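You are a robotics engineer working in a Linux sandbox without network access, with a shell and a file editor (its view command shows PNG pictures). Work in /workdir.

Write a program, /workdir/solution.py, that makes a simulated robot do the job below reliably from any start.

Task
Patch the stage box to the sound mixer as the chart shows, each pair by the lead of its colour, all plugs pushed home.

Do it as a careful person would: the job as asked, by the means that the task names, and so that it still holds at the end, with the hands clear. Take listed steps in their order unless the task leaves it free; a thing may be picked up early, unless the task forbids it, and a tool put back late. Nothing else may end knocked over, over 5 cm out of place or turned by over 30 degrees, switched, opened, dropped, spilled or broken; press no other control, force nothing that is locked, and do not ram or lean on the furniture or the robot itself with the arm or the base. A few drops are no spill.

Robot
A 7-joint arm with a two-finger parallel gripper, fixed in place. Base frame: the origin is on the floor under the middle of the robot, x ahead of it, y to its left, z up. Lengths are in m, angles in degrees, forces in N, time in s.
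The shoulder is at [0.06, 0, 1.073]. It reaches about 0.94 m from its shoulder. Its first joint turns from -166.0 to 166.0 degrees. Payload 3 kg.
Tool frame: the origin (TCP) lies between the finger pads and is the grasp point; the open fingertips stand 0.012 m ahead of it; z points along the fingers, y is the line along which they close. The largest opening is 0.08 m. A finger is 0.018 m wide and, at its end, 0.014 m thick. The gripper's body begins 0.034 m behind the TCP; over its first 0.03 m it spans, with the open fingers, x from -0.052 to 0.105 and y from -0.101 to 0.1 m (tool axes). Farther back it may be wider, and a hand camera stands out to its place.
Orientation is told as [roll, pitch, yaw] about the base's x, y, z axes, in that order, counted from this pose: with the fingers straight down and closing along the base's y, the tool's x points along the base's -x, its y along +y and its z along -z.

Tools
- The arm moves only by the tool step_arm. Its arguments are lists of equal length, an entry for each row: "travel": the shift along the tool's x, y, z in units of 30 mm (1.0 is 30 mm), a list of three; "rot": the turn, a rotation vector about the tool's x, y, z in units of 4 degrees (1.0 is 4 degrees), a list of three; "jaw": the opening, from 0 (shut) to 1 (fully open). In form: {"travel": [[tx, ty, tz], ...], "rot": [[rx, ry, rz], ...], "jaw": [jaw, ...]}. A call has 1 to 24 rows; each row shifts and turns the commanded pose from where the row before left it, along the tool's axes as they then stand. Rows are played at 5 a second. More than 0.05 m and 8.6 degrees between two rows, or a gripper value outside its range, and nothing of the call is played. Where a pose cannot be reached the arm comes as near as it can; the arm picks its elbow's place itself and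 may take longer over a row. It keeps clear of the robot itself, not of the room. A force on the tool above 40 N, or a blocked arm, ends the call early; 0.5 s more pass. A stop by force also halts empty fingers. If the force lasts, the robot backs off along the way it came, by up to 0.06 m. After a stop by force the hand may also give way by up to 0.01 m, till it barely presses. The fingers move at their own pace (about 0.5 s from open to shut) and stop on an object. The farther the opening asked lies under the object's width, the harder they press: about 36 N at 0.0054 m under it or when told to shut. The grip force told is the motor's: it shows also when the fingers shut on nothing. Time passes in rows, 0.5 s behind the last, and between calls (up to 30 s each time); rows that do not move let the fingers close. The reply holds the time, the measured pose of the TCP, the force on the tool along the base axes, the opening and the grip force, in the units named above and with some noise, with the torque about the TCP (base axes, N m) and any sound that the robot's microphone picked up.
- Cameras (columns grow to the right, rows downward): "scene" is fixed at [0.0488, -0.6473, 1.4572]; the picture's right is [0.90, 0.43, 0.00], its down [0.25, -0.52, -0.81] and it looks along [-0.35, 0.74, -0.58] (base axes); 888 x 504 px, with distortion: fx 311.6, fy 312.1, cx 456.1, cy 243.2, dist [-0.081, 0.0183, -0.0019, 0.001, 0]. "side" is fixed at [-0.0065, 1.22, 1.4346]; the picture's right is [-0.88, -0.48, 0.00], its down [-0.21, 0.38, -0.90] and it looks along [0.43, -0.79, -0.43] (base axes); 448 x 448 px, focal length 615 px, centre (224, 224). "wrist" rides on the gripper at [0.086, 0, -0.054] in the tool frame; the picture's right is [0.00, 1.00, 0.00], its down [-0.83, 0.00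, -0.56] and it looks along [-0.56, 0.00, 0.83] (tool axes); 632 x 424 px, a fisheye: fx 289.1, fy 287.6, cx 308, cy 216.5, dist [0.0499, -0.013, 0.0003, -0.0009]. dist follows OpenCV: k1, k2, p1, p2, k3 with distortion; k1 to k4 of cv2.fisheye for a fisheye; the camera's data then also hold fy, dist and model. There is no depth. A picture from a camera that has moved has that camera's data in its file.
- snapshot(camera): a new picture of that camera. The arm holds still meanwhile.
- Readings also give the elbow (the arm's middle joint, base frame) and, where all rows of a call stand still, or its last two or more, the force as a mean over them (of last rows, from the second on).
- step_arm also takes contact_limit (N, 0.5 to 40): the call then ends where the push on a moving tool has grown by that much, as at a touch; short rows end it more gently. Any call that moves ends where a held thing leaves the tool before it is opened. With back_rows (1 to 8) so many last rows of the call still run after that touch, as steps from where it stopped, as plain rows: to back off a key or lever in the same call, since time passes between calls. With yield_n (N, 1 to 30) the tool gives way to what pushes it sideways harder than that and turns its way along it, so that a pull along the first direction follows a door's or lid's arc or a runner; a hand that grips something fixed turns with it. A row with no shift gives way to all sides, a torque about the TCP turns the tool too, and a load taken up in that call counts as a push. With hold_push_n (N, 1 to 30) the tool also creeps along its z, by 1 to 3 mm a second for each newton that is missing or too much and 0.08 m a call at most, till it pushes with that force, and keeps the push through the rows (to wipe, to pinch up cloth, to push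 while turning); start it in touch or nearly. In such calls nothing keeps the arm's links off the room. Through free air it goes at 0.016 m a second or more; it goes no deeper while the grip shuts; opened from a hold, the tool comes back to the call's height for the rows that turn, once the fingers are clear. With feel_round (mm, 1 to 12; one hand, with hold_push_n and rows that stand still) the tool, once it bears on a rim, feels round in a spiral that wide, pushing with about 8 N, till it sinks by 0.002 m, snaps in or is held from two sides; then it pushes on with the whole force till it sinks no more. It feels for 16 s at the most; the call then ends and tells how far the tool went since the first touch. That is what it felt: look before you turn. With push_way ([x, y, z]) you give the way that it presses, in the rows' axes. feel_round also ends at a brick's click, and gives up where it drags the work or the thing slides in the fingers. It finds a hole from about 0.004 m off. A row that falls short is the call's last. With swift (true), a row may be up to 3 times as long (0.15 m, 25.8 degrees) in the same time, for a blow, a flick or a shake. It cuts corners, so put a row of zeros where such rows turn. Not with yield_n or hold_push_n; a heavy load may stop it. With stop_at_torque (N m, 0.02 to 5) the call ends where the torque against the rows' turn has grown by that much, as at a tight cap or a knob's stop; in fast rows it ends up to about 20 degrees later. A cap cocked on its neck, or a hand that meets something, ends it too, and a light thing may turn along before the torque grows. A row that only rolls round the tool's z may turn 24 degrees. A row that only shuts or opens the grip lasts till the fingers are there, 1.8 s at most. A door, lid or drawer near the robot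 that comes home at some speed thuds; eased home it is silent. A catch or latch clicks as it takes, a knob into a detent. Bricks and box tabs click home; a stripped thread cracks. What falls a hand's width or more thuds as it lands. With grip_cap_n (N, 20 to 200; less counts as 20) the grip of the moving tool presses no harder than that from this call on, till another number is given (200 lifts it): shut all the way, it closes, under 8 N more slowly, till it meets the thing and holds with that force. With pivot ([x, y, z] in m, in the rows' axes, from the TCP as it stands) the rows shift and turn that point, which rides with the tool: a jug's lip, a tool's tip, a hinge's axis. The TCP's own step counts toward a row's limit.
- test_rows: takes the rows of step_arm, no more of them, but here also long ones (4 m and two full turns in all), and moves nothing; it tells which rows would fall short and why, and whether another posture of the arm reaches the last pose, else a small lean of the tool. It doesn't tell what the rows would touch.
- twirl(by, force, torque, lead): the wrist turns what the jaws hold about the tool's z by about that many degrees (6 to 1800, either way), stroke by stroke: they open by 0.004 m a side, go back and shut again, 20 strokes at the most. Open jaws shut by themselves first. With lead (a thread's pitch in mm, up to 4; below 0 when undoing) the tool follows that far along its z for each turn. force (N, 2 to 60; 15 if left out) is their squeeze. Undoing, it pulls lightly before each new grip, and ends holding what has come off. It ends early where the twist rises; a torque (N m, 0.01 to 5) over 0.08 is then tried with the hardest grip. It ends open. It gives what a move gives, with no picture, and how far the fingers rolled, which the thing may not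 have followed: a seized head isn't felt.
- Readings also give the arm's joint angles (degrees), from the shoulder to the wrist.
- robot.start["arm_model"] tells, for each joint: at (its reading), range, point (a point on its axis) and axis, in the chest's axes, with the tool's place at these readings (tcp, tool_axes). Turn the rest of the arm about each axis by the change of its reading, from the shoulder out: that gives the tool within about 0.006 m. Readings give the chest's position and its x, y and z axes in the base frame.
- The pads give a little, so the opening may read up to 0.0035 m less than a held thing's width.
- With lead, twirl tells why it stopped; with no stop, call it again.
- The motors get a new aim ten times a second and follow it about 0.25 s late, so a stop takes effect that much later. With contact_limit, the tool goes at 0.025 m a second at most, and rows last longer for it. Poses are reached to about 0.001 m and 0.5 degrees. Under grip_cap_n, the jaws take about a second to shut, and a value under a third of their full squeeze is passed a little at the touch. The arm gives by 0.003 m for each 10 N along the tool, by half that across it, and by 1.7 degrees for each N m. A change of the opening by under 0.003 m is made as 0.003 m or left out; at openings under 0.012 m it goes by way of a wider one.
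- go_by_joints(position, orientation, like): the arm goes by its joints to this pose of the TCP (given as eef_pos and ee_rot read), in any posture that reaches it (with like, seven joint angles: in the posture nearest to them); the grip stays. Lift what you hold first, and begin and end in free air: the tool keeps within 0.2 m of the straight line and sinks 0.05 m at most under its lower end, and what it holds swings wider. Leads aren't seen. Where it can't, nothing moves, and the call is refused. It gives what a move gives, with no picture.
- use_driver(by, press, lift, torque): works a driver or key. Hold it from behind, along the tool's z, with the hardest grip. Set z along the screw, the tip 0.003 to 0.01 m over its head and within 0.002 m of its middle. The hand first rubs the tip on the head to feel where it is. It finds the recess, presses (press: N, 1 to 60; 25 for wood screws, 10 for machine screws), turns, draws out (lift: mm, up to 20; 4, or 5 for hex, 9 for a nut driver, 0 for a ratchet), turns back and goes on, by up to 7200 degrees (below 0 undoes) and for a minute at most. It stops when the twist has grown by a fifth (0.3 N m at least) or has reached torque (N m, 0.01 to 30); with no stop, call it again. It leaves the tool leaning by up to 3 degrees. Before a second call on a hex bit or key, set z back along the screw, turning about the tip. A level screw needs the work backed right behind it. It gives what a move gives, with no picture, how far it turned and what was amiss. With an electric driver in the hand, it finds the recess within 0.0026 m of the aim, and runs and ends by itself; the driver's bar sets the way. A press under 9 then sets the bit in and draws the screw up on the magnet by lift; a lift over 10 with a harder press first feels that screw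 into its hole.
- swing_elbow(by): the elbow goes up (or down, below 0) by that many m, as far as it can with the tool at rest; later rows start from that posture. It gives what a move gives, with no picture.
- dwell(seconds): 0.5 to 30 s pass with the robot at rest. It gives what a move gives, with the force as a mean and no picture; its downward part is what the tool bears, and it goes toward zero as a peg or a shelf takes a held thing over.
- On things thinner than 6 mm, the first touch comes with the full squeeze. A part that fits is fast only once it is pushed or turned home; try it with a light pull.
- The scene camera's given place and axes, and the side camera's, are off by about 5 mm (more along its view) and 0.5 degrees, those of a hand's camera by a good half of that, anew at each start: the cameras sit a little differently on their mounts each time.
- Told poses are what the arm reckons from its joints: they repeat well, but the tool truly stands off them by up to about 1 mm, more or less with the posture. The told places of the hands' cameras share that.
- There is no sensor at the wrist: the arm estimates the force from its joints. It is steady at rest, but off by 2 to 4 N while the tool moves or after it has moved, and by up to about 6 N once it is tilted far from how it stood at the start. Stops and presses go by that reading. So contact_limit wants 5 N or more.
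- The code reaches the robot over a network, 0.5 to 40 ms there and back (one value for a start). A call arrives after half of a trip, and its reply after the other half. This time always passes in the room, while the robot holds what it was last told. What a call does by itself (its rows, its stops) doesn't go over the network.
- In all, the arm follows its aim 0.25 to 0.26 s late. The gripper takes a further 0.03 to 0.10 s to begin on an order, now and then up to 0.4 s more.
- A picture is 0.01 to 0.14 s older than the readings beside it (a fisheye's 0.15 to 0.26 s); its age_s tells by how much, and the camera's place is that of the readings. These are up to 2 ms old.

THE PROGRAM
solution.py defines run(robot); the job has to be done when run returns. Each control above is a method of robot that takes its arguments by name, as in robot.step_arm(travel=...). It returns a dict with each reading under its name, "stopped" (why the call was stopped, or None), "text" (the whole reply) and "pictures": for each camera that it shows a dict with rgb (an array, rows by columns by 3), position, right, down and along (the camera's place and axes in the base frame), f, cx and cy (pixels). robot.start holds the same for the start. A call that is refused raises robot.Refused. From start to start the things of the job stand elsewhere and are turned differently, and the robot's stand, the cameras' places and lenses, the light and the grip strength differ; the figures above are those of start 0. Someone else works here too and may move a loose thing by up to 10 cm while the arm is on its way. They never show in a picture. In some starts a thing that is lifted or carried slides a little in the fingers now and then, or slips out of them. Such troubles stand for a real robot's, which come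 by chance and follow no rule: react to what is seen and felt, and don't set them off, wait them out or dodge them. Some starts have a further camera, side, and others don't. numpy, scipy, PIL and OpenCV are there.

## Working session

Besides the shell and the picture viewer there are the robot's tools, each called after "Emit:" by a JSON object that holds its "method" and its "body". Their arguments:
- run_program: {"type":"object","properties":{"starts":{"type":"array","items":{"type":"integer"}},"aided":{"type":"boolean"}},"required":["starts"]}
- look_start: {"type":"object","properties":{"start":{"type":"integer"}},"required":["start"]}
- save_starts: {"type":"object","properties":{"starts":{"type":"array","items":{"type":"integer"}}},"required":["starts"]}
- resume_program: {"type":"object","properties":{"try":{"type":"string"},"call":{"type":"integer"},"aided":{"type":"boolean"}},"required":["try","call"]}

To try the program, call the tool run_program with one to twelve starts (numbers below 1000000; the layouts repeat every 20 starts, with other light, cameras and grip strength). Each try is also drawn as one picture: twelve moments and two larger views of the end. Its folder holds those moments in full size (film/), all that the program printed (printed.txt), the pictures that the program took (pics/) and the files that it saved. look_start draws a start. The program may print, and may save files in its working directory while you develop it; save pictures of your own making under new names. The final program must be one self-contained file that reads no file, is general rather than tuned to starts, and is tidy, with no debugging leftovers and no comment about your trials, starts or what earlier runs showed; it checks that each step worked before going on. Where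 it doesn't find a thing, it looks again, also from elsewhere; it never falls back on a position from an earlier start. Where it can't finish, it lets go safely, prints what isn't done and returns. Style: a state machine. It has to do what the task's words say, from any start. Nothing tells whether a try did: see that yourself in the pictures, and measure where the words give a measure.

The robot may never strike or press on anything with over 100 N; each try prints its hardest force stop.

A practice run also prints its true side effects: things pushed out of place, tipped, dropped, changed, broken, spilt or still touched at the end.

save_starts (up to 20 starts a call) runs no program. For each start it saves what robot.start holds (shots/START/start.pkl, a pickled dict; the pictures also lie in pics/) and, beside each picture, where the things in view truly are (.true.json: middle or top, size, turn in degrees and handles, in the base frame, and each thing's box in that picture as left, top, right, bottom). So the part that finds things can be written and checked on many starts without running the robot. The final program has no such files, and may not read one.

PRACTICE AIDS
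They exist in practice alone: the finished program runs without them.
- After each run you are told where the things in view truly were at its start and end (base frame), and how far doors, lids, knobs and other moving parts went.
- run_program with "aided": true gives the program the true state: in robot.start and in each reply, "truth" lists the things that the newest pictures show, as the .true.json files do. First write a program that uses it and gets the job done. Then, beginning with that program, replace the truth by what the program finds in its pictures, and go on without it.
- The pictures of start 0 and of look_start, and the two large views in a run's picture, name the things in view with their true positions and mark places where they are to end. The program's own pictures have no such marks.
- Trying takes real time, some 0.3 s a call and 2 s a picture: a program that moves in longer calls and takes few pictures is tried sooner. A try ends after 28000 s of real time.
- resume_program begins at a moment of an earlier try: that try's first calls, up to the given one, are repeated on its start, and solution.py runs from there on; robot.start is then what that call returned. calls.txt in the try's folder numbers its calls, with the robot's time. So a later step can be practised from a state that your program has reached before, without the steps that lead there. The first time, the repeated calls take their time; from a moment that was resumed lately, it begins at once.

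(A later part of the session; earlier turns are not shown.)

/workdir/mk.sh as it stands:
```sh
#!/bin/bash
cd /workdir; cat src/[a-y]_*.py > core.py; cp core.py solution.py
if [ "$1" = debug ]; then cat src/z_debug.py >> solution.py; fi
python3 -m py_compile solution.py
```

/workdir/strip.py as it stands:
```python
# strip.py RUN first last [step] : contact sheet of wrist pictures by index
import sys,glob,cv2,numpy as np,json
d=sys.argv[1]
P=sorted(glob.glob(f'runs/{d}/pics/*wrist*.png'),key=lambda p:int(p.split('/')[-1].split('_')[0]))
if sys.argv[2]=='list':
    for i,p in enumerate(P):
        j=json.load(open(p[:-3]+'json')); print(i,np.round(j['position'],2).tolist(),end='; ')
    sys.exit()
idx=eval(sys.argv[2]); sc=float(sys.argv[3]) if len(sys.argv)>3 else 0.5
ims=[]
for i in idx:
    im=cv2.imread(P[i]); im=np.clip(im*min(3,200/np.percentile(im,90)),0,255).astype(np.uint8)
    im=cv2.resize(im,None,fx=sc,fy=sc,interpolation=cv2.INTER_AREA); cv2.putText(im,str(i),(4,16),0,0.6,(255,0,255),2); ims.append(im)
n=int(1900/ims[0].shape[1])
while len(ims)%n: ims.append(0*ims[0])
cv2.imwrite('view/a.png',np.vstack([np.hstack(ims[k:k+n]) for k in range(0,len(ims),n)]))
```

```bash
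cd /workdir && cat src/c_chart.py; cat t42.py t43.py | cut -c1-200; cat chart_dev.py | cut -c1-200
```

```text
# --------------------------------------------------------------------------
# The chart
# --------------------------------------------------------------------------

def ink_of(tones):
    """A light word on a darker ground, with its letters made equally strong in light and in shadow."""
    ink = cv2.morphologyEx(blur(tones, 0.7), cv2.MORPH_TOPHAT, np.ones((25, 13)))
    ink = np.clip(ink - 0.2 * ink.max(), 0, None)
    strength = blur(cv2.dilate(ink.max(0, keepdims=True), np.ones((1, 15))), 3.0)
    return ink / np.maximum(strength, 0.5 * strength.max() + 1e-6)


def word_shape(ink, margin=0, stretch=1.0, slant=0.0):
    """A word's ink, centred and brought to a standard size, with a margin to slide it in."""
    weight = (np.clip(ink - 0.25, 0, None) + 1e-9).ravel()
    cells = grid(np.arange(ink.shape[0]), np.arange(ink.shape[1]))[:, ::-1]
    centre = np.average(cells, 0, weight)
    spread = np.sqrt(np.average((cells - centre) ** 2, 0, weight))
    x, y = np.meshgrid(np.arange(-40 - 4 * margin, 41 + 4 * margin), np.arange(-12 - margin, 13 + margin))
    x, y = x * stretch * spread[0] / 18, y * spread[1] / 5.5
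    return blur(sample(np.pad(ink, 1), centre + 1 + np.stack([x + slant * y, y], -1)), 1.0)


def match_word(ink, labels):
    """How well a word matches each of a box's labels."""
    shapes = [word_shape(ink, 2, stretch, slant) for stretch, slant in grid(np.linspace(0.9, 1.1, 7), [-0.15, 0, 0.15])]
    return [np.mean([max(cv2.matchTemplate(shape, look, cv2.TM_CCOEFF_NORMED).max() for shape in shapes)
                     for look in label] or 0.0) for label in labels]


def pair_off(likeness):
    """For each word the label that it is most like, or None unless that pairs them all off beyond doubt."""
    order = np.argmax(likeness, 1)
    matched = np.array(likeness)[:, order]
    own = np.diag(matched)
    margins = own[:, None] + own - matched - matched.T + np.eye(len(own))
    return order.tolist() if own.min() > 0.6 and margins.min() > 0.1 else None


def read_labels(views, box):
    """For each socket the shape of its label, in the two views that show it best."""
    labels = []
    for index in range(SOCKETS):
        centre = box.socket(index) + LABEL_RISE * UP
        sheet = Sheet(centre, box.right, -UP, 0.97 * SOCKET_PITCH, 0.017, 0.0004)
        shapes = []
        for view in sorted(views, key=lambda view: -unit(centre - view.position) @ box.inward
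                           / np.linalg.norm(centre - view.position)):
            image, covered = sheet.draw(view, np.log(grey(view.rgb) + 10))
            if covered.all() and not sheet.draw(view, view.hand)[0].any():
                shapes.append(word_shape(ink_of(image)))
        labels.append(shapes[:2])
    return labels


def find_chart_rows(view, boxes):
    """The pixels of both ends of each coloured lead drawn on the chart, from the top down."""
    front = between(boxes)
    centre = front.middle + front.inward * (BOX_DEPTH + 0.08) + 0.1 * UP
    sheet = Sheet(centre, front.right, -UP, 0.7, 0.4, 0.001)
    sights = sheet.points - view.position
    clear = np.ones(sights.shape[:2], bool)
    for box in boxes:
        top = view.position + sights * ((box.middle[2] - SOCKET_HEIGHT + BOX_HEIGHT - view.position[2])
                                        / np.minimum(sights[..., 2:], -1e-6))
        clear &= (box.local(top)[..., 1] < -BOX_DEPTH - 0.004) | (np.abs(box.local(top)[..., 0]) > BOX_LENGTH)
    rows = []
    for colour, share in colour_shares(blur(view.rgb, 0.6), white_of(view.rgb), 0.12).items():
        image, covered = sheet.draw(view, share)
        mask = cv2.morphologyEx(((image > 0.5) & covered & clear).astype(np.uint8), cv2.MORPH_OPEN, np.ones((3, 3)))
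        mask = cv2.morphologyEx(mask, cv2.MORPH_CLOSE, np.ones((1, 41)))
        outlines = cv2.findContours(mask, cv2.RETR_EXTERNAL, cv2.CHAIN_APPROX_NONE)[0]
        if not outlines:
            return None
        filled = cv2.drawContours(np.zeros_like(mask), [max(outlines, key=cv2.contourArea)], 0, 1, -1)
        cells = np.argwhere(filled)[:, ::-1].astype(float)
        along = np.linalg.svd(cells - cells.mean(0), full_matrices=False)[2][0]
        along *= np.sign(along[0])
        reach = (cells - cells.mean(0)) @ along
        ends = cells.mean(0) + np.outer([reach.min(), reach.max()], along)
        rows.append((colour, ends))
    rows.sort(key=lambda row: row[1][:, 1].mean())
    return sheet, rows


def read_chart(view, boxes, labels):
    """For each colour its socket on either box, or None where the chart can't be read for sure."""
    found = find_chart_rows(view, boxes)
    if found is None:
        return None
    sheet, rows = found
    ends = np.concatenate([row[1] for row in rows])
    readings = []
    for white_row in range(len(COLOURS)):
        lines = [line for line in range(len(COLOURS)) if line != white_row]
        ideal = np.array([(side, line) for line in lines for side in (-1.0, 1.0)])
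        mapping = cv2.findHomography(ideal, ends)[0]
        if mapping is None or np.abs(cv2.perspectiveTransform(ideal[None], mapping)[0] - ends)[:, 1].max() > 3:
            continue
        colours = [row[0] for row in rows]
        colours.insert(white_row, "white")
        sockets = []
        for columns, names in zip((np.linspace(-2.15, -1.08, 130), np.linspace(1.1, 1.7, 72)), labels):
            likeness = []
            for line in range(len(COLOURS)):
                places = np.stack(np.meshgrid(columns, line + np.linspace(-0.42, 0.42, 40)), -1)
                cells = cv2.perspectiveTransform(places, mapping)
                image = sample(grey(view.rgb), view.project(sheet.point(cells[..., 0], cells[..., 1])))
                likeness.append(match_word(ink_of(-np.log(image + 10)), names))
            sockets.append(pair_off(likeness))
        if None not in sockets:
            readings.append(dict(zip(colours, zip(*sockets))))
    return readings[0] if len(readings) == 1 else None


from t41 import *
from multiprocessing import Pool
GOOD=[[0,1,2,3,4,5],[1,0,3,4,2,5]]
def one(a):
    d,r=a
    boxes,V,W=setup(d,r); labels=[read_labels(V,b) for b in boxes]; out=[]
    for w in W:
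        res,rec=spy(w,boxes,labels); row=[d[5:],res is not None and [[res[c][b] for c in ('red','yellow','green','blue','white','orange')] for b in (0,1)]==GOOD,res is None,len(rec)]
        for b in (0,1):
            m=np.array([x[1] for x in rec[6*b:6*b+6]])[:,GOOD[b]]; own=np.diag(m)
            row+=[own.min(),(own[:,None]+own-m-m.T+np.eye(6)).min(),(m-np.eye(6)).max()]
        out.append(row)
    return out
if __name__=='__main__':
    cv2.setNumThreads(1)
    with Pool(2) as P: R=sum(P.map(one,[(d,r) for d,v in C.items() for r in range(len(v))]),[])
    A=np.array([r[4:] for r in R]); print(len(R),'right',sum(r[1] for r in R),'none',sum(r[2] for r in R),'multi',sum(r[3]!=12 for r in R))
    for q in (0,5,50,95,100): print(q,np.percentile(A,q,0))
    for i in np.argsort(A[:,0])[:5]: print(R[i][0],A[i])
    for i in np.argsort(A[:,4])[:3]: print(R[i][0],A[i])
from t41 import *
from multiprocessing import Pool
from collections import Counter
GOOD=dict(red=(0,1),yellow=(1,0),green=(2,3),blue=(3,4),white=(4,2),orange=(5,5))
def spoil(v,mode,rng):
    x=v.rgb.astype(np.float32)
    if mode=='blur': x=blur(x,1.3)
    if mode=='noise': x=x+rng.normal(0,9,x.shape)
    if mode=='bright': x=x*1.7
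    if mode=='shadow': x=x*(0.65+0.35*np.tanh(60*blur(rng.normal(0,1,x.shape[:2]).astype(np.float32),18)*3))[...,None]
    v.rgb=np.clip(x,0,255).astype(np.uint8)
def one(d):
    rng=np.random.default_rng(1); out=[]
    for mode in ('blur','noise','bright','shadow'):
        boxes,V,W=setup(d,0)
        for v in V+W[:1]: spoil(v,mode,rng)
        r=read_chart(W[0],boxes,[read_labels(V,b) for b in boxes]); out.append((mode,'none' if r is None else 'right' if r==GOOD else 'WRONG'))
    return out
if __name__=='__main__':
    cv2.setNumThreads(1)
    with Pool(2) as P: print(sorted(Counter(sum(P.map(one,[d for d,v in C.items() if v]),[])).items()))
# rebuild survey + chart views of any run from its pictures alone
import glob,json,os,pickle,numpy as np,cv2
from PIL import Image
import core
from core import *
CAM_P=np.array([0.086,0,-0.054])
def _mount():
    L=pickle.load(open('runs/042_start1040/log.pkl','rb')); f=sorted(glob.glob('runs/042_start1040/pics/*_wrist.json'),key=lambda f:int(os.path.basename(f).split('_')[0]))[1]
    p=json.load(open(f)); t=Pose.of(L[0]['reading']); A=np.column_stack([p['right'],p['down'],p['along']])
    return t.axes.T@(np.array(p['position'])-t.position), t.axes.T@A
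MP,MA=_mount()
def files(d): return sorted((f for f in glob.glob(d+'/pics/*_wrist.png')),key=lambda f:int(os.path.basename(f).split('_')[0]))
def tool(p):
    A=np.column_stack([p['right'],p['down'],p['along']])@MA.T; A=Rotation.from_matrix(A).as_matrix()
    roll,pitch,yaw=Rotation.from_matrix(A@tool_axes(0)).as_euler('xyz',degrees=True)
    return dict(eef_pos=np.array(p['position'])-A@MP,ee_rot=[roll,pitch,yaw],opening=0.08)
def view(f,mount=np.zeros(6),opening=0.08):
    p=json.load(open(f[:-4]+'.json')); p['rgb']=np.array(Image.open(f).convert('RGB')); r=tool(p); r['opening']=opening
    return View(p,r,mount)
def surveys_of(d):
    """(index of first survey picture, indices of chart pictures) for each round"""
    F=files(d); lean=[-tool(json.load(open(f[:-4]+'.json')))['ee_rot'][1] for f in F[:70]]; out=[]; i=0
    while i<len(lean):
        if lean[i]>42 and i>=10 and abs(lean[i-1]+15)<2 and abs(lean[i-10]-30)<2:
            j=i
            while j<len(lean) and lean[j]>42: j+=1
            out.append((i-10,list(range(i,j)))); i=j
        else: i+=1
    return F,out
def rebuild_survey(F,k):
    V=[view(f) for f in F[k:k+10]]; g=glimpse_stage_box(view(F[k-1]),np.array([0.06,0,1.073]))
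    stage=find_row(V[0],g); mixer=find_row(V[1],Box(stage.middle+1.2*BOX_LENGTH*stage.right,stage.yaw))
    boxes,m=[stage,mixer],np.zeros(6)
    for s in (0.009,0.005,0.003): boxes,m,miss=calibrate(V,boxes,m,s)
    return boxes,m,miss
if __name__=='__main__':
    import sys
    from multiprocessing import Pool
    cache=pickle.load(open('surveys.pkl','rb')) if os.path.exists('surveys.pkl') else {}
    ds=[d for d in sorted(glob.glob('runs/0[2-9][0-9]_start*')) if d not in cache]
    def one(d):
        try:
            F,S=surveys_of(d); return d,[(k,c,*[x if n else [(b.middle,b.yaw) for b in x] for n,x in enumerate(rebuild_survey(F,k))]) for k,c in S]
        except Exception as e: return d,[]
    cv2.setNumThreads(1)
    with Pool(os.cpu_count()) as P: cache.update(P.map(one,ds))
    pickle.dump(cache,open('surveys.pkl','wb'))
    print(len(cache),sum(bool(v) for v in cache.values()))
    print([(d[5:],[len(s[1]) for s in v]) for d,v in cache.items() if v and [len(s[1]) for s in v]!=[1]])
```

```bash
cd /workdir && timeout 280 python chart_dev.py | tail -2 | cut -c1-600; timeout 290 python t42.py
```

```text
115 90
[('044_start1104', [6, 6, 4])]
105 right 105 none 0 multi 0
0 [0.74 0.38 0.65 0.85 0.15 0.83]
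5 [0.84 0.41 0.67 0.88 0.18 0.84]
50 [0.87 0.46 0.69 0.92 0.21 0.86]
95 [0.91 0.51 0.71 0.94 0.25 0.89]
100 [0.92 0.54 0.72 0.95 0.27 0.9 ]
037_start1018 [0.74 0.43 0.65 0.9  0.21 0.86]
042_start1075 [0.82 0.4  0.71 0.88 0.23 0.88]
036_start1000 [0.82 0.38 0.69 0.92 0.24 0.9 ]
050_start1118 [0.84 0.42 0.69 0.93 0.23 0.89]
036_start1008 [0.84 0.43 0.69 0.9  0.25 0.89]
044_start1104 [0.88 0.42 0.71 0.89 0.15 0.86]
033_start217 [0.89 0.52 0.68 0.94 0.16 0.88]
033_start211 [0.88 0.48 0.69 0.9  0.17 0.87]
```

```bash
cd /workdir && ./mk.sh debug; awk 'length>120' core.py | head
```

```text
(no output)
```

Emit:
{"method": "run_program", "body": {"starts": [1119,1120,1121,1122,1123,1124,1125,1126,1127,1128,1129,1130]}}

```text
start 1119: the program ran to its end; ended at 983 s after 712 calls; force stops 0; side effects: none; picture: runs/051_start1119/film.png
truly, at the start (base frame, m): red lead middle [0.357, 0.532, 0.743]; red plug middle [0.159, 0.744, 0.747], turned -137.0 degrees; red plug middle [0.557, 0.322, 0.747], turned 44.0 degrees; yellow lead middle [0.326, 0.409, 0.743]; yellow plug middle [0.122, 0.615, 0.747], turned -137.0 degrees; yellow plug middle [0.53, 0.203, 0.747], turned 47.0 degrees; green lead middle [0.39, 0.577, 0.743]; green plug middle [0.196, 0.793, 0.747], turned -138.0 degrees; green plug middle [0.585, 0.363, 0.747], turned 43.0 degrees; blue lead middle [0.405, 0.419, 0.743]; blue plug middle [0.198, 0.623, 0.747], turned -137.0 degrees; blue plug middle [0.611, 0.215, 0.747], turned -139.0 degrees; white lead middle [0.492, 0.499, 0.743]; white plug middle [0.286, 0.703, 0.747], turned 54.0 degrees; white plug middle [0.698, 0.295, 0.747], turned 57.0 degrees; orange lead middle [0.308, 0.494, 0.743]
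truly, at the end (base frame, m): red lead middle [0.318, 0.534, 0.759]; red plug middle [0.289, 0.736, 0.78], turned -39.0 degrees; red plug middle [0.534, 0.498, 0.78], turned 132.0 degrees; yellow lead middle [0.313, 0.517, 0.759]; yellow plug middle [0.321, 0.711, 0.78], turned -31.0 degrees; yellow plug middle [0.509, 0.529, 0.78], turned 139.0 degrees; green lead middle [0.376, 0.48, 0.755]; green plug middle [0.352, 0.687, 0.78], turned -36.0 degrees; green plug middle [0.585, 0.436, 0.78], turned 145.0 degrees; blue lead middle [0.41, 0.438, 0.758]; blue plug middle [0.384, 0.662, 0.78], turned 126.0 degrees; blue plug middle [0.611, 0.406, 0.78], turned -52.0 degrees; white lead middle [0.413, 0.43, 0.76]; white plug middle [0.415, 0.637, 0.78], turned -37.0 degrees; white plug middle [0.56, 0.467, 0.78], turned -51.0 degrees; orange lead middle [0.437, 0.4, 0.759]
All leads are plugged in as the chart shows.
dry0 y1 dro1 o0 mar1 r1 maw0 w0 b0 mag1 w1! puw1 w1 g1 mag0 g0 y0 b1 o1 r0 | pics 117 calls 712 cpu 62 track min 0.86 margin 0.33

start 1120: the program ran to its end; ended at 936 s after 657 calls; force stops 0; side effects: none; picture: runs/051_start1120/film.png
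truly, at the start (base frame, m): red lead middle [0.538, 0.246, 0.743]; red plug middle [0.546, 0.536, 0.747], turned 178.0 degrees; red plug middle [0.531, -0.044, 0.747], turned -2.0 degrees; yellow lead middle [0.42, 0.11, 0.743]; yellow plug middle [0.43, 0.4, 0.747], turned 176.0 degrees; yellow plug middle [0.412, -0.18, 0.747], turned 2.0 degrees; green lead middle [0.611, 0.271, 0.743]; green plug middle [0.619, 0.561, 0.747], turned 177.0 degrees; green plug middle [0.617, -0.018, 0.747], turned 5.0 degrees; blue lead middle [0.468, 0.087, 0.744]; blue plug middle [0.481, 0.376, 0.747], turned 0.0 degrees; blue plug middle [0.459, -0.202, 0.747], turned -177.0 degrees; white lead middle [0.582, 0.093, 0.743]; white plug middle [0.604, 0.382, 0.747], turned -3.0 degrees; white plug middle [0.558, -0.196, 0.747], turned 175.0 degrees; orange lead middle [0.461, 0.205, 0.744]
truly, at the end (base frame, m): red lead middle [0.513, 0.246, 0.755]; red plug middle [0.63, 0.432, 0.78], turned -84.0 degrees; red plug middle [0.634, 0.081, 0.78], turned 95.0 degrees; yellow lead middle [0.491, 0.252, 0.757]; yellow plug middle [0.634, 0.392, 0.78], turned -81.0 degrees; yellow plug middle [0.633, 0.121, 0.78], turned 109.0 degrees; green lead middle [0.523, 0.168, 0.756]; green plug middle [0.638, 0.352, 0.78], turned -85.0 degrees; green plug middle [0.635, 0.001, 0.78], turned -89.0 degrees; blue lead middle [0.511, 0.129, 0.757]; blue plug middle [0.642, 0.312, 0.78], turned -83.0 degrees; blue plug middle [0.636, -0.039, 0.78], turned -91.0 degrees; white lead middle [0.562, 0.118, 0.754]; white plug middle [0.646, 0.273, 0.78], turned -81.0 degrees; white plug middle [0.634, 0.042, 0.78], turned -89.0 degrees; orange lead middle [0.505, 0.077, 0.757]
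All leads are plugged in as the chart shows.
dry0 mag1 y1 dro1 o0 r1 maw0 w0 b0 w1 g1 mag0 g0 y0 b1 o1 r0 | pics 108 calls 657 cpu 55 track min 0.89 margin 0.39

start 1121: the program ran to its end; ended at 1014 s after 734 calls; force stops 0; side effects: none; picture: runs/051_start1121/film.png
truly, at the start (base frame, m): red lead middle [0.278, 0.461, 0.743]; red plug middle [0.08, 0.673, 0.747], turned -137.0 degrees; red plug middle [0.477, 0.251, 0.747], turned 44.0 degrees; yellow lead middle [0.361, 0.267, 0.745]; yellow plug middle [0.139, 0.45, 0.747], turned -135.0 degrees; yellow plug middle [0.596, 0.098, 0.747], turned 53.0 degrees; green lead middle [0.325, 0.512, 0.743]; green plug middle [0.125, 0.723, 0.747], turned -136.0 degrees; green plug middle [0.522, 0.3, 0.747], turned 44.0 degrees; blue lead middle [0.331, 0.372, 0.743]; blue plug middle [0.125, 0.576, 0.747], turned 60.0 degrees; blue plug middle [0.537, 0.168, 0.747], turned -137.0 degrees; white lead middle [0.448, 0.406, 0.743]; white plug middle [0.248, 0.617, 0.747], turned -138.0 degrees; white plug middle [0.648, 0.197, 0.747], turned 43.0 degrees; orange lead middle [0.244, 0.401, 0.743]
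truly, at the end (base frame, m): red lead middle [0.268, 0.465, 0.759]; red plug middle [0.226, 0.665, 0.78], turned 100.0 degrees; red plug middle [0.492, 0.434, 0.78], turned 134.0 degrees; yellow lead middle [0.259, 0.45, 0.759]; yellow plug middle [0.254, 0.636, 0.78], turned 126.0 degrees; yellow plug middle [0.465, 0.463, 0.78], turned 134.0 degrees; green lead middle [0.325, 0.406, 0.755]; green plug middle [0.282, 0.608, 0.78], turned -45.0 degrees; green plug middle [0.546, 0.374, 0.78], turned -51.0 degrees; blue lead middle [0.352, 0.371, 0.758]; blue plug middle [0.31, 0.579, 0.78], turned 122.0 degrees; blue plug middle [0.572, 0.344, 0.78], turned -170.0 degrees; white lead middle [0.355, 0.359, 0.757]; white plug middle [0.338, 0.551, 0.78], turned 132.0 degrees; white plug middle [0.519, 0.404, 0.78], turned -49.0 degrees; orange lead middle [0.384, 0.322, 0.757]
All leads are plugged in as the chart shows.
dro1 mao0 o0 dry0 y1 r1 maw0 w0 b0 mag1 w1 g1 mag0 g0 y0 b1 prb1 o1 r0 prr0 | pics 117 calls 734 cpu 62 track min 0.88 margin 0.36

start 1122: the program ran to its end; ended at 902 s after 656 calls; force stops 0; side effects: none; picture: runs/051_start1122/film.png
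truly, at the start (base frame, m): red lead middle [0.372, 0.528, 0.743]; red plug middle [0.174, 0.74, 0.747], turned -137.0 degrees; red plug middle [0.571, 0.318, 0.747], turned 44.0 degrees; yellow lead middle [0.401, 0.326, 0.744]; yellow plug middle [0.211, 0.542, 0.747], turned -125.0 degrees; yellow plug middle [0.607, 0.13, 0.747], turned 58.0 degrees; green lead middle [0.485, 0.492, 0.743]; green plug middle [0.28, 0.697, 0.747], turned -135.0 degrees; green plug middle [0.692, 0.289, 0.747], turned 46.0 degrees; blue lead middle [0.468, 0.336, 0.743]; blue plug middle [0.271, 0.549, 0.747], turned 51.0 degrees; blue plug middle [0.666, 0.124, 0.747], turned -139.0 degrees; white lead middle [0.549, 0.391, 0.743]; white plug middle [0.336, 0.587, 0.747], turned 56.0 degrees; white plug middle [0.763, 0.195, 0.747], turned 60.0 degrees; orange lead middle [0.331, 0.419, 0.743]
truly, at the end (base frame, m): red lead middle [0.351, 0.491, 0.758]; red plug middle [0.32, 0.687, 0.78], turned -52.0 degrees; red plug middle [0.575, 0.458, 0.78], turned 137.0 degrees; yellow lead middle [0.347, 0.471, 0.758]; yellow plug middle [0.349, 0.659, 0.78], turned -42.0 degrees; yellow plug middle [0.547, 0.486, 0.78], turned -54.0 degrees; green lead middle [0.423, 0.426, 0.755]; green plug middle [0.378, 0.632, 0.78], turned 134.0 degrees; green plug middle [0.631, 0.401, 0.78], turned -47.0 degrees; blue lead middle [0.446, 0.389, 0.763]; blue plug middle [0.406, 0.604, 0.78], turned -38.0 degrees; blue plug middle [0.659, 0.373, 0.78], turned -47.0 degrees; white lead middle [0.451, 0.379, 0.757]; white plug middle [0.435, 0.576, 0.78], turned -40.0 degrees; white plug middle [0.603, 0.429, 0.78], turned -46.0 degrees; orange lead middle [0.486, 0.341, 0.759]
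All leads are plugged in as the chart shows.
dro1 dry0 y1 o0 r1 maw0 w0 b0 w1 mag0 g0 mag1 g1 y0 b1 o1 r0 | pics 108 calls 656 cpu 57 track min 0.89 margin 0.28

start 1123: the program ran to its end; ended at 928 s after 659 calls; force stops 0; side effects: none; picture: runs/051_start1123/film.png
truly, at the start (base frame, m): red lead middle [0.422, 0.549, 0.743]; red plug middle [0.224, 0.761, 0.747], turned -137.0 degrees; red plug middle [0.621, 0.339, 0.747], turned 44.0 degrees; yellow lead middle [0.416, 0.385, 0.743]; yellow plug middle [0.204, 0.583, 0.747], turned -135.0 degrees; yellow plug middle [0.628, 0.188, 0.747], turned 51.0 degrees; green lead middle [0.459, 0.566, 0.743]; green plug middle [0.258, 0.775, 0.747], turned -137.0 degrees; green plug middle [0.661, 0.358, 0.747], turned 45.0 degrees; blue lead middle [0.475, 0.431, 0.744]; blue plug middle [0.255, 0.62, 0.747], turned 44.0 degrees; blue plug middle [0.689, 0.236, 0.747], turned -132.0 degrees; white lead middle [0.539, 0.449, 0.743]; white plug middle [0.339, 0.659, 0.747], turned 53.0 degrees; white plug middle [0.74, 0.24, 0.747], turned 56.0 degrees; orange lead middle [0.387, 0.49, 0.743]
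truly, at the end (base frame, m): red lead middle [0.393, 0.507, 0.757]; red plug middle [0.369, 0.72, 0.78], turned -34.0 degrees; red plug middle [0.6, 0.471, 0.78], turned 135.0 degrees; yellow lead middle [0.387, 0.494, 0.758]; yellow plug middle [0.402, 0.697, 0.78], turned -34.0 degrees; yellow plug middle [0.572, 0.501, 0.78], turned -85.0 degrees; green lead middle [0.453, 0.469, 0.756]; green plug middle [0.435, 0.674, 0.78], turned -34.0 degrees; green plug middle [0.655, 0.413, 0.78], turned 136.0 degrees; blue lead middle [0.481, 0.424, 0.76]; blue plug middle [0.467, 0.651, 0.78], turned 141.0 degrees; blue plug middle [0.682, 0.384, 0.78], turned 138.0 degrees; white lead middle [0.5, 0.414, 0.756]; white plug middle [0.5, 0.628, 0.78], turned -32.0 degrees; white plug middle [0.627, 0.442, 0.78], turned -50.0 degrees; orange lead middle [0.523, 0.381, 0.759]
All leads are plugged in as the chart shows.
dry0 y1 dro1 o0 mar1 r1 maw0 w0 b0 mag1 w1 g1 mag0 g0 y0 b1 o1 r0 | pics 109 calls 659 cpu 58 track min 0.83 margin 0.27

start 1124: the program ran to its end; ended at 1193 s after 845 calls; force stops 0; side effects: none; picture: runs/051_start1124/film.png
truly, at the start (base frame, m): red lead middle [0.346, 0.512, 0.743]; red plug middle [0.137, 0.712, 0.747], turned -134.0 degrees; red plug middle [0.557, 0.312, 0.747], turned 47.0 degrees; yellow lead middle [0.43, 0.303, 0.743]; yellow plug middle [0.225, 0.509, 0.747], turned -137.0 degrees; yellow plug middle [0.635, 0.099, 0.747], turned 47.0 degrees; green lead middle [0.399, 0.579, 0.743]; green plug middle [0.23, 0.808, 0.747], turned 26.0 degrees; green plug middle [0.594, 0.365, 0.747], turned -143.0 degrees; blue lead middle [0.427, 0.417, 0.743]; blue plug middle [0.218, 0.618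, 0.747], turned 55.0 degrees; blue plug middle [0.636, 0.216, 0.747], turned -136.0 degrees; white lead middle [0.484, 0.472, 0.743]; white plug middle [0.257, 0.652, 0.747], turned 59.0 degrees; white plug middle [0.711, 0.292, 0.747], turned -139.0 degrees; orange lead middle [0.273, 0.504, 0.743]
truly, at the end (base frame, m): red lead middle [0.317, 0.518, 0.759]; red plug middle [0.291, 0.737, 0.78], turned -75.0 degrees; red plug middle [0.522, 0.478, 0.78], turned 135.0 degrees; yellow lead middle [0.318, 0.394, 0.665]; yellow plug middle [0.27, 0.373, 0.414], turned 3.0 degrees; yellow plug middle [0.495, 0.507, 0.78], turned -52.0 degrees; green lead middle [0.365, 0.468, 0.756]; green plug middle [0.343, 0.676, 0.78], turned -49.0 degrees; green plug middle [0.577, 0.42, 0.78], turned -47.0 degrees; blue lead middle [0.392, 0.432, 0.76]; blue plug middle [0.369, 0.646, 0.78], turned -48.0 degrees; blue plug middle [0.605, 0.391, 0.78], turned -47.0 degrees; white lead middle [0.39, 0.452, 0.756]; white plug middle [0.395, 0.615, 0.78], turned -48.0 degrees; white plug middle [0.55, 0.449, 0.78], turned -46.0 degrees; orange lead middle [0.424, 0.381, 0.761]
Not done: the yellow lead is not home in the stage box.
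dry0 y1 dro1 o0 mar1 r1 maw0 puw0 maw0 w0 b0 mag1 maw1 w1 g1 mag0 g0 b1 o1 r0 | pics 166 calls 845 cpu 105 track min 0.81 margin 0.32

start 1125: the program ran to its end; ended at 964 s after 692 calls; force stops 0; side effects: none; picture: runs/051_start1125/film.png
truly, at the start (base frame, m): red lead middle [0.396, 0.481, 0.743]; red plug middle [0.192, 0.687, 0.747], turned -136.0 degrees; red plug middle [0.602, 0.277, 0.747], turned 46.0 degrees; yellow lead middle [0.399, 0.325, 0.743]; yellow plug middle [0.195, 0.532, 0.747], turned -137.0 degrees; yellow plug middle [0.604, 0.12, 0.747], turned 47.0 degrees; green lead middle [0.46, 0.517, 0.743]; green plug middle [0.253, 0.721, 0.747], turned -135.0 degrees; green plug middle [0.668, 0.315, 0.747], turned 46.0 degrees; blue lead middle [0.43, 0.402, 0.743]; blue plug middle [0.225, 0.607, 0.747], turned 55.0 degrees; blue plug middle [0.635, 0.197, 0.747], turned -137.0 degrees; white lead middle [0.539, 0.363, 0.743]; white plug middle [0.33, 0.564, 0.747], turned 54.0 degrees; white plug middle [0.748, 0.162, 0.747], turned 59.0 degrees; orange lead middle [0.347, 0.412, 0.743]
truly, at the end (base frame, m): red lead middle [0.358, 0.491, 0.757]; red plug middle [0.32, 0.687, 0.78], turned 127.0 degrees; red plug middle [0.585, 0.477, 0.78], turned 130.0 degrees; yellow lead middle [0.353, 0.481, 0.758]; yellow plug middle [0.349, 0.659, 0.78], turned -35.0 degrees; yellow plug middle [0.56, 0.508, 0.78], turned 135.0 degrees; green lead middle [0.422, 0.44, 0.757]; green plug middle [0.377, 0.631, 0.78], turned 134.0 degrees; green plug middle [0.635, 0.415, 0.78], turned 131.0 degrees; blue lead middle [0.438, 0.403, 0.757]; blue plug middle [0.406, 0.603, 0.78], turned 2.0 degrees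; blue plug middle [0.66, 0.384, 0.78], turned -53.0 degrees; white lead middle [0.479, 0.435, 0.76]; white plug middle [0.435, 0.575, 0.78], turned -44.0 degrees; white plug middle [0.61, 0.446, 0.78], turned -50.0 degrees; orange lead middle [0.472, 0.353, 0.758]
All leads are plugged in as the chart shows.
dry0 y1 dro1 o0 r1 maw0 w0 b0 mag1 w1 g1 mag0 g0 y0 b1 prb1 o1 r0 | pics 109 calls 692 cpu 57 track min 0.93 margin 0.40

start 1126: the program ran to its end; ended at 918 s after 641 calls; force stops 0; side effects: none; picture: runs/051_start1126/film.png
truly, at the start (base frame, m): red lead middle [0.4, 0.431, 0.743]; red plug middle [0.201, 0.642, 0.747], turned -137.0 degrees; red plug middle [0.6, 0.221, 0.747], turned 44.0 degrees; yellow lead middle [0.45, 0.194, 0.747]; yellow plug middle [0.252, 0.404, 0.747], turned 38.0 degrees; yellow plug middle [0.663, 0.001, 0.747], turned -135.0 degrees; green lead middle [0.442, 0.479, 0.743]; green plug middle [0.243, 0.69, 0.747], turned -137.0 degrees; green plug middle [0.643, 0.27, 0.747], turned 44.0 degrees; blue lead middle [0.415, 0.272, 0.745]; blue plug middle [0.21, 0.468, 0.747], turned 62.0 degrees; blue plug middle [0.601, 0.052, 0.747], turned -130.0 degrees; white lead middle [0.506, 0.365, 0.743]; white plug middle [0.295, 0.564, 0.747], turned 56.0 degrees; white plug middle [0.718, 0.167, 0.747], turned 59.0 degrees; orange lead middle [0.391, 0.365, 0.743]
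truly, at the end (base frame, m): red lead middle [0.359, 0.425, 0.758]; red plug middle [0.325, 0.628, 0.78], turned -49.0 degrees; red plug middle [0.579, 0.396, 0.78], turned 135.0 degrees; yellow lead middle [0.347, 0.412, 0.761]; yellow plug middle [0.351, 0.598, 0.78], turned 140.0 degrees; yellow plug middle [0.552, 0.425, 0.78], turned -46.0 degrees; green lead middle [0.413, 0.38, 0.757]; green plug middle [0.378, 0.569, 0.78], turned -46.0 degrees; green plug middle [0.634, 0.338, 0.78], turned 150.0 degrees; blue lead middle [0.442, 0.332, 0.759]; blue plug middle [0.405, 0.539, 0.78], turned 125.0 degrees; blue plug middle [0.661, 0.308, 0.78], turned -50.0 degrees; white lead middle [0.471, 0.385, 0.757]; white plug middle [0.432, 0.509, 0.78], turned 130.0 degrees; white plug middle [0.607, 0.367, 0.78], turned -47.0 degrees; orange lead middle [0.477, 0.281, 0.757]
All leads are plugged in as the chart shows.
dry0 y1 dro1 o0 r1 maw0 w0 b0 mag1 w1 g1 mag0 g0 b1 y0 o1 r0 | pics 106 calls 641 cpu 57 track min 0.89 margin 0.37

start 1127: the program ran to its end; ended at 1024 s after 735 calls; force stops 0; side effects: none; picture: runs/051_start1127/film.png
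truly, at the start (base frame, m): red lead middle [0.4, 0.561, 0.744]; red plug middle [0.243, 0.804, 0.747], turned -147.0 degrees; red plug middle [0.528, 0.304, 0.747], turned -1.0 degrees; yellow lead middle [0.385, 0.346, 0.743]; yellow plug middle [0.174, 0.545, 0.747], turned -135.0 degrees; yellow plug middle [0.597, 0.148, 0.747], turned 49.0 degrees; green lead middle [0.419, 0.518, 0.744]; green plug middle [0.201, 0.708, 0.747], turned -133.0 degrees; green plug middle [0.636, 0.326, 0.747], turned 48.0 degrees; blue lead middle [0.528, 0.376, 0.743]; blue plug middle [0.315, 0.56, 0.749], turned 125.0 degrees; blue plug middle [0.757, 0.202, 0.747], turned 54.0 degrees; white lead middle [0.481, 0.416, 0.744]; white plug middle [0.26, 0.589, 0.748], turned 75.0 degrees; white plug middle [0.682, 0.209, 0.747], turned -132.0 degrees; orange lead middle [0.352, 0.468, 0.743]
truly, at the end (base frame, m): red lead middle [0.364, 0.519, 0.757]; red plug middle [0.343, 0.73, 0.78], turned 120.0 degrees; red plug middle [0.578, 0.468, 0.78], turned 130.0 degrees; yellow lead middle [0.355, 0.505, 0.759]; yellow plug middle [0.369, 0.7, 0.78], turned -41.0 degrees; yellow plug middle [0.554, 0.499, 0.78], turned 134.0 degrees; green lead middle [0.414, 0.458, 0.759]; green plug middle [0.394, 0.669, 0.78], turned 128.0 degrees; green plug middle [0.628, 0.405, 0.78], turned 129.0 degrees; blue lead middle [0.442, 0.421, 0.758]; blue plug middle [0.42, 0.638, 0.78], turned 120.0 degrees; blue plug middle [0.653, 0.374, 0.78], turned -53.0 degrees; white lead middle [0.417, 0.427, 0.759]; white plug middle [0.445, 0.608, 0.78], turned -50.0 degrees; white plug middle [0.603, 0.436, 0.78], turned -51.0 degrees; orange lead middle [0.469, 0.371, 0.758]
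All leads are plugged in as the chart shows.
dry0 y1 dro1 o0 w0 mar1 r1 b0 mag1 w1 g1 g0 y0 mab1 pub1 mab1 b1 o1 mar0 r0! pur0 r0 | pics 120 calls 735 cpu 66 track min 0.90 margin 0.36

start 1128: the program ran to its end; ended at 1016 s after 721 calls; force stops 0; side effects: none; picture: runs/051_start1128/film.png
truly, at the start (base frame, m): red lead middle [0.346, 0.53, 0.744]; red plug middle [0.144, 0.738, 0.747], turned -135.0 degrees; red plug middle [0.547, 0.321, 0.747], turned 47.0 degrees; yellow lead middle [0.368, 0.384, 0.743]; yellow plug middle [0.149, 0.575, 0.747], turned -133.0 degrees; yellow plug middle [0.587, 0.194, 0.747], turned 52.0 degrees; green lead middle [0.391, 0.589, 0.744]; green plug middle [0.195, 0.8, 0.747], turned -138.0 degrees; green plug middle [0.582, 0.373, 0.747], turned 47.0 degrees; blue lead middle [0.491, 0.426, 0.743]; blue plug middle [0.248, 0.584, 0.747], turned 57.0 degrees; blue plug middle [0.733, 0.267, 0.747], turned -125.0 degrees; white lead middle [0.544, 0.447, 0.743]; white plug middle [0.3, 0.602, 0.747], turned 52.0 degrees; white plug middle [0.781, 0.281, 0.747], turned -124.0 degrees; orange lead middle [0.33, 0.473, 0.743]
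truly, at the end (base frame, m): red lead middle [0.321, 0.544, 0.758]; red plug middle [0.287, 0.754, 0.78], turned 119.0 degrees; red plug middle [0.532, 0.504, 0.78], turned 143.0 degrees; yellow lead middle [0.312, 0.525, 0.758]; yellow plug middle [0.315, 0.726, 0.78], turned -41.0 degrees; yellow plug middle [0.501, 0.53, 0.78], turned -175.0 degrees; green lead middle [0.384, 0.491, 0.757]; green plug middle [0.343, 0.697, 0.78], turned 133.0 degrees; green plug middle [0.594, 0.454, 0.78], turned 141.0 degrees; blue lead middle [0.414, 0.453, 0.761]; blue plug middle [0.372, 0.669, 0.78], turned -39.0 degrees; blue plug middle [0.625, 0.429, 0.78], turned -41.0 degrees; white lead middle [0.43, 0.44, 0.756]; white plug middle [0.4, 0.641, 0.78], turned -44.0 degrees; white plug middle [0.563, 0.479, 0.78], turned -40.0 degrees; orange lead middle [0.45, 0.407, 0.758]
All leads are plugged in as the chart shows.
dry0 y1 dro1 mao0 o0 r1 maw0 w0 b0 mag1 w1 g1 mag0 g0 y0 mab1 b1 o1 r0 prr0 | pics 121 calls 721 cpu 65 track min 0.90 margin 0.40

start 1129: the program ran to its end; ended at 893 s after 629 calls; force stops 0; side effects: none; picture: runs/051_start1129/film.png
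truly, at the start (base frame, m): red lead middle [0.356, 0.521, 0.743]; red plug middle [0.153, 0.728, 0.747], turned -136.0 degrees; red plug middle [0.559, 0.314, 0.747], turned 45.0 degrees; yellow lead middle [0.391, 0.372, 0.743]; yellow plug middle [0.183, 0.575, 0.747], turned -136.0 degrees; yellow plug middle [0.599, 0.17, 0.747], turned 48.0 degrees; green lead middle [0.41, 0.564, 0.743]; green plug middle [0.206, 0.77, 0.747], turned -136.0 degrees; green plug middle [0.625, 0.371, 0.747], turned 52.0 degrees; blue lead middle [0.428, 0.422, 0.743]; blue plug middle [0.221, 0.626, 0.747], turned 55.0 degrees; blue plug middle [0.634, 0.219, 0.747], turned -137.0 degrees; white lead middle [0.505, 0.437, 0.743]; white plug middle [0.282, 0.623, 0.747], turned 67.0 degrees; white plug middle [0.729, 0.253, 0.747], turned -133.0 degrees; orange lead middle [0.306, 0.478, 0.743]
truly, at the end (base frame, m): red lead middle [0.342, 0.527, 0.757]; red plug middle [0.306, 0.737, 0.78], turned -40.0 degrees; red plug middle [0.559, 0.501, 0.78], turned 132.0 degrees; yellow lead middle [0.334, 0.518, 0.758]; yellow plug middle [0.336, 0.711, 0.78], turned -34.0 degrees; yellow plug middle [0.533, 0.531, 0.78], turned 139.0 degrees; green lead middle [0.398, 0.488, 0.755]; green plug middle [0.366, 0.684, 0.78], turned -40.0 degrees; green plug middle [0.61, 0.439, 0.78], turned 132.0 degrees; blue lead middle [0.425, 0.441, 0.757]; blue plug middle [0.397, 0.658, 0.78], turned 116.0 degrees; blue plug middle [0.636, 0.409, 0.78], turned -52.0 degrees; white lead middle [0.46, 0.457, 0.754]; white plug middle [0.427, 0.632, 0.78], turned 68.0 degrees; white plug middle [0.584, 0.47, 0.78], turned -49.0 degrees; orange lead middle [0.457, 0.397, 0.757]
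All leads are plugged in as the chart shows.
dry0 puy0 dry0 y1 dro1 o0 r1 w0 b0 mag1 w1 g1 mag0 g0 y0 b1 o1 r0 | pics 106 calls 629 cpu 56 track min 0.93 margin 0.39

start 1130: the program ran to its end; ended at 950 s after 672 calls; force stops 0; side effects: none; picture: runs/051_start1130/film.png
truly, at the start (base frame, m): red lead middle [0.374, 0.574, 0.743]; red plug middle [0.174, 0.785, 0.747], turned -136.0 degrees; red plug middle [0.58, 0.371, 0.747], turned 48.0 degrees; yellow lead middle [0.399, 0.415, 0.743]; yellow plug middle [0.19, 0.616, 0.747], turned -135.0 degrees; yellow plug middle [0.61, 0.216, 0.747], turned 49.0 degrees; green lead middle [0.415, 0.621, 0.743]; green plug middle [0.208, 0.824, 0.747], turned -135.0 degrees; green plug middle [0.624, 0.419, 0.747], turned 46.0 degrees; blue lead middle [0.46, 0.432, 0.743]; blue plug middle [0.264, 0.647, 0.747], turned 56.0 degrees; blue plug middle [0.655, 0.218, 0.747], turned -140.0 degrees; white lead middle [0.479, 0.489, 0.743]; white plug middle [0.276, 0.695, 0.747], turned 54.0 degrees; white plug middle [0.682, 0.281, 0.747], turned 51.0 degrees; orange lead middle [0.339, 0.541, 0.743]
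truly, at the end (base frame, m): red lead middle [0.353, 0.554, 0.756]; red plug middle [0.325, 0.767, 0.78], turned -42.0 degrees; red plug middle [0.56, 0.525, 0.78], turned 137.0 degrees; yellow lead middle [0.344, 0.543, 0.757]; yellow plug middle [0.355, 0.741, 0.78], turned -37.0 degrees; yellow plug middle [0.531, 0.553, 0.78], turned -74.0 degrees; green lead middle [0.412, 0.52, 0.756]; green plug middle [0.386, 0.716, 0.78], turned -38.0 degrees; green plug middle [0.617, 0.47, 0.78], turned 137.0 degrees; blue lead middle [0.443, 0.468, 0.757]; blue plug middle [0.417, 0.69, 0.78], turned 6.0 degrees; blue plug middle [0.646, 0.442, 0.78], turned -46.0 degrees; white lead middle [0.489, 0.494, 0.754]; white plug middle [0.448, 0.664, 0.78], turned -29.0 degrees; white plug middle [0.588, 0.498, 0.78], turned -43.0 degrees; orange lead middle [0.476, 0.428, 0.758]
All leads are plugged in as the chart shows.
dry0 y1 dro1 o0 mar1 r1 maw0 w0 b0 mag1 w1 g1 mag0 g0 y0 b1 o1 r0 | pics 109 calls 672 cpu 59 track min 0.91 margin 0.39
```

```bash
cd /workdir; grep -v "^  fit\|^  call\|^  push\|^  descend\|^  gap\|^  held\|^choose\|^carry\|^aim\|^insert\|^release\|^check" runs/051_start1124/trace.txt | awk '/^  pic/{p=$2; next} {print "["p"] " substr($0,1,215)}' | sed -n 5,75p
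```

```text
[12]    [Box(middle=array([0.3597, 0.6638, 0.7792]), yaw=np.float64(40.76435406351798)), Box(middle=array([0.5672, 0.4374, 0.7792]), yaw=np.float64(43.414605911387355))] [1.8, -3.6, -1.7] [-0.4527 -0.0794  0.1017]
[12] study_chart None call48 t53
[13]    {('red', 0): 0, ('red', 1): 1, ('yellow', 0): 1, ('yellow', 1): 0, ('green', 0): 2, ('green', 1): 3, ('blue', 0): 3, ('blue', 1): 4, ('white', 0): 4, ('white', 1): 2, ('orange', 0): 5, ('orange', 1): 5}
[13] scan  call51 t59
[15]    edge 236.0 45.0104908722692
[15]    r0:0.96(-331,132,91) r1:0.96(231,94,-85) o1:0.99(185,148,-85) o0:0.96(-374,197,93) y0:1.00(-119,203,91) y1:0.90(442,179,-86) g0:0.94(-339,2,67) g1:0.90(215,28,-94) b0:0.99(-204,135,94) b1:0.96(356,99,-85) w0:0.99
[15] move_aside ('yellow', 0) call57 t68
[16]   place ('yellow', 0) DRAW_OUT grasp op0.044 yaw3 lean-0 roll0 w30 -> ([-388.6, 162.9], -1) 0.5s
[16] let_go ('yellow', 0) call69 t98
[16] scan  call71 t101
[18]    r1:0.98(231,92,-90) r0:0.95(-332,132,91) o1:1.00(185,148,-86) o0:0.96(-374,197,93) y1:0.98(170,186,-85) y0:0.95(-391,165,88) g0:0.94(-339,2,68) g1:0.92(215,28,-95) b0:1.00(-206,135,93) b1:0.96(355,99,-84) w0:0.98
[18] pick_up ('yellow', 1) call78 t112
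[22] scan  call108 t153
[24]    r1:0.97(231,92,-89) r0:0.96(-332,133,91) o1:0.98(186,147,-86) o0:0.96(-374,196,95) y0:0.95(-388,166,88) g0:0.94(-339,2,68) g1:0.91(215,29,-100) b0:0.99(-207,135,95) b1:0.96(356,100,-83) w0:1.00(-204,82,103) w1:0.
[24] move_aside ('orange', 1) call115 t162
[25]   place ('orange', 1) DRAW_OUT grasp op0.044 yaw6 lean-0 roll0 w30 -> ([396.1, 138.6], 5) 0.5s
[25] let_go ('orange', 1) call127 t189
[25] scan  call129 t192
[27]    r1:0.98(229,92,-88) r0:0.97(-331,132,91) o0:1.00(-158,196,97) o1:0.94(399,139,-85) y0:0.96(-385,166,85) g0:0.94(-339,1,68) g1:0.90(215,29,-95) b0:1.00(-207,134,95) b1:0.96(356,100,-83) w0:0.99(-204,83,103) w1:0.9
[27] pick_up ('orange', 0) call136 t203
[27]   untwist [19.1, 9.7, 55.3, 123.8, -6.0, 49.2, -62.3] [66.1, 5.8, 7.2, 123.6, 3.6, 49.7, -69.0] 2.1 None
[31] scan  call173 t253
[33]    r1:0.98(231,94,-87) r0:0.97(-330,132,96) o1:0.94(394,139,-82) y0:0.97(-243,123,126) g0:0.94(-339,2,67) g1:0.91(215,28,-95) b0:1.00(-204,134,94) b1:0.96(356,99,-84) w1:0.93(351,-8,-80) w0:0.81(-206,78,97)
[33] move_aside ('red', 1) call180 t262
[34]   place ('red', 1) MAKE_ROOM grasp op0.044 yaw4 lean-0 roll0 w30 -> ([231.1, 140.8], -1) 0.2s
[34] let_go ('red', 1) call192 t280
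[34] scan  call194 t284
[36]    r0:0.97(-329,130,94) r1:0.94(232,139,-88) o1:0.94(394,140,-80) y0:0.96(-243,124,127) g0:0.94(-339,2,67) g1:0.92(215,28,-94) b0:1.00(-206,136,94) b1:0.96(356,101,-83) w1:0.93(351,-8,-80) w0:0.80(-208,78,96)
[36] pick_up ('red', 1) call201 t293
[36]   untwist [82.1, 5.1, -49.5, 126.8, 0.0, 49.1, 77.9] [41.9, 3.4, -8.9, 126.8, -4.5, 49.1, 81.0] 2.0 None
[40] scan  call235 t340
[42]    r0:0.97(-324,128,92) o1:0.95(393,139,-78) y0:0.97(-246,127,128) g0:0.94(-339,1,66) g1:0.89(215,28,-93) b0:0.99(-206,136,95) b1:0.96(355,100,-80) w1:0.93(351,-8,-80) w0:0.85(-206,81,103)
[42] move_aside ('white', 0) call242 t349
[43]   place ('white', 0) MAKE_ROOM grasp op0.044 yaw1 lean-0 roll0 w30 -> ([-177.9, 173.7], 15) 0.2s
[43] put_back ('white', 0) call249 t360
[43] let_go ('white', 0) call249 t360
[43] scan  call251 t364
[45]    r0:0.98(-325,127,93) o1:0.95(392,139,-80) y0:0.96(-255,140,132) g0:0.94(-339,1,66) g1:0.90(215,28,-93) b0:1.00(-205,141,97) b1:0.96(354,99,-81) w1:0.93(355,-9,-79) w0:0.85(-202,75,99)
[45] move_aside ('white', 0) call258 t374
[46]   place ('white', 0) MAKE_ROOM grasp op0.044 yaw3 lean-0 roll0 w30 -> ([-177.7, 178.7], 17) 0.2s
[46] let_go ('white', 0) call270 t396
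[46] scan  call272 t400
[48]    r0:0.98(-326,128,93) o1:0.94(393,139,-78) g0:0.94(-339,2,67) g1:0.90(215,28,-93) b0:0.99(-206,142,94) b1:0.96(355,100,-80) w0:1.00(-178,176,107) w1:0.93(350,-8,-79)
[48] pick_up ('white', 0) call279 t410
[48]   untwist [23.1, 16.3, 52.8, 117.6, -11.1, 51.8, -68.5] [69.1, 10.1, 4.6, 117.8, 4.5, 51.3, -79.2] 2.1 None
[52] scan  call315 t460
[54]    r0:0.98(-325,126,96) o1:0.94(393,140,-80) g0:0.94(-339,1,67) g1:0.91(216,34,-97) b0:0.99(-206,141,95) b1:0.96(355,100,-80) w1:0.93(348,-7,-76)
[54] pick_up ('blue', 0) call322 t468
[58] scan  call353 t511
[60]    r0:0.98(-338,120,85) o1:0.94(393,140,-78) g0:0.94(-339,1,69) g1:0.92(215,33,-90) b1:0.97(331,104,-80) w1:0.93(348,-9,-79)
[60] move_aside ('green', 1) call360 t519
[61]   place ('green', 1) MAKE_ROOM grasp op0.044 yaw-3 lean18 roll-0 w30 -> ([215.1, 151.3], -14) 0.2s
[61] let_go ('green', 1) call372 t540
[61] scan  call374 t543
[61]   untwist [74.4, 22.5, -42.8, 104.6, 13.0, 74.0, -15.9] [36.0, 17.2, 0.3, 104.8, -1.6, 72.9, -5.6] 2.0 None
[63]    r0:0.97(-339,119,86) o1:0.94(393,138,-80) g1:0.96(217,145,-107) g0:0.94(-324,4,77) b1:0.97(331,103,-81) w1:0.93(348,-9,-80)
[63] move_aside ('white', 1) call384 t558
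[64]   place ('white', 1) MAKE_ROOM grasp op0.044 yaw11 lean18 roll0 w30 -> ([407.9, 58.0], 5) 0.3s
[64] let_go ('white', 1) call396 t582
[64] scan  call398 t586
[66]    r0:0.97(-339,119,86) o1:0.95(393,139,-79) g1:0.97(217,146,-116) g0:0.94(-323,4,78) b1:0.97(330,104,-78) w1:0.93(407,51,-83)
[66] pick_up ('white', 1) call405 t596
[70] scan  call440 t644
[72]    r0:0.98(-338,119,87) o1:0.94(392,139,-79) g1:0.97(218,146,-116) g0:0.94(-323,5,78) b1:0.97(329,104,-79)
[72] pick_up ('green', 1) call447 t652
[76] scan  call479 t697
[78]    r0:0.98(-338,119,83) o1:0.94(393,143,-77) g0:0.96(-286,14,73) b1:0.98(329,140,-96)
[78] move_aside ('green', 0) call486 t705
[79]   place ('green', 0) MAKE_ROOM grasp op0.044 yaw-16 lean24 roll0 w30 -> ([-298.0, 170.4], 3) 0.2s
[79] let_go ('green', 0) call498 t729
[79] scan  call500 t732
```

```bash
cd /workdir && python strip.py 051_start1124 "[27,33,45,46,47,48,54,59,164]" 0.98; grep -n "^  call\|^  track" runs/051_start1124/trace.txt | grep -v "grip_cap\|contact_limit': 1[25]" | cut -c1-200 | head; awk '/^move_aside \(.white., 0\) call258/{p=1} /^pick_up/{p=0} p' runs/051_start1124/trace.txt | cut -c1-200
```

```text
362:  track [[0.1, 1.8], [0.1, 1.8]]
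365:  track [[-0.4, -1.8], [-0.4, -1.4]]
400:  track [[0.2, 1.0], [0.2, 1.0]]
435:  track [[-0.4, 1.0], [-0.4, 0.5]]
437:  track [[0.3, 1.1], [0.3, 0.6]]
439:  track [[-0.3, -1.4], [-0.3, -0.9]]
469:  track [[0.5, -0.8], [0.5, -0.8]]
474:  track [[0.1, 1.6], [0.1, 1.6]]
477:  track [[0.0, -1.3], [0.0, -1.3]]
483:  track [[0.3, -0.8], [0.3, -0.8]]
move_aside ('white', 0) call258 t374
  pic 46
  fit white d[-1.7, 2.9, -0.0] yaw0.5 slope0.0 z0.7462 s0.67
  fit white d[-1.6, 2.0, -1.4] yaw0.7 slope1.2 z0.7448 s0.68
  place ('white', 0) MAKE_ROOM grasp op0.044 yaw3 lean-0 roll0 w30 -> ([-177.7, 178.7], 17) 0.2s
  descend True miss[-0.3, 0.3, -1.3] F[0.1, -1.2, 1.7]
  call265 t386 {'grip_cap_n': 20} F[0.0, 0.3, 2.5] op0.0292 rot[-0.2, -0.1, 45.7] heard=None stop=None 
let_go ('white', 0) call270 t396
scan  call272 t400
  pic 47
  pic 48
   r0:0.98(-326,128,93) o1:0.94(393,139,-78) g0:0.94(-339,2,67) g1:0.90(215,28,-93) b0:0.99(-206,142,94) b1:0.96(355,100,-80) w0:1.00(-178,176,107) w1:0.93(350,-8,-79)
choose  call279 t410
```

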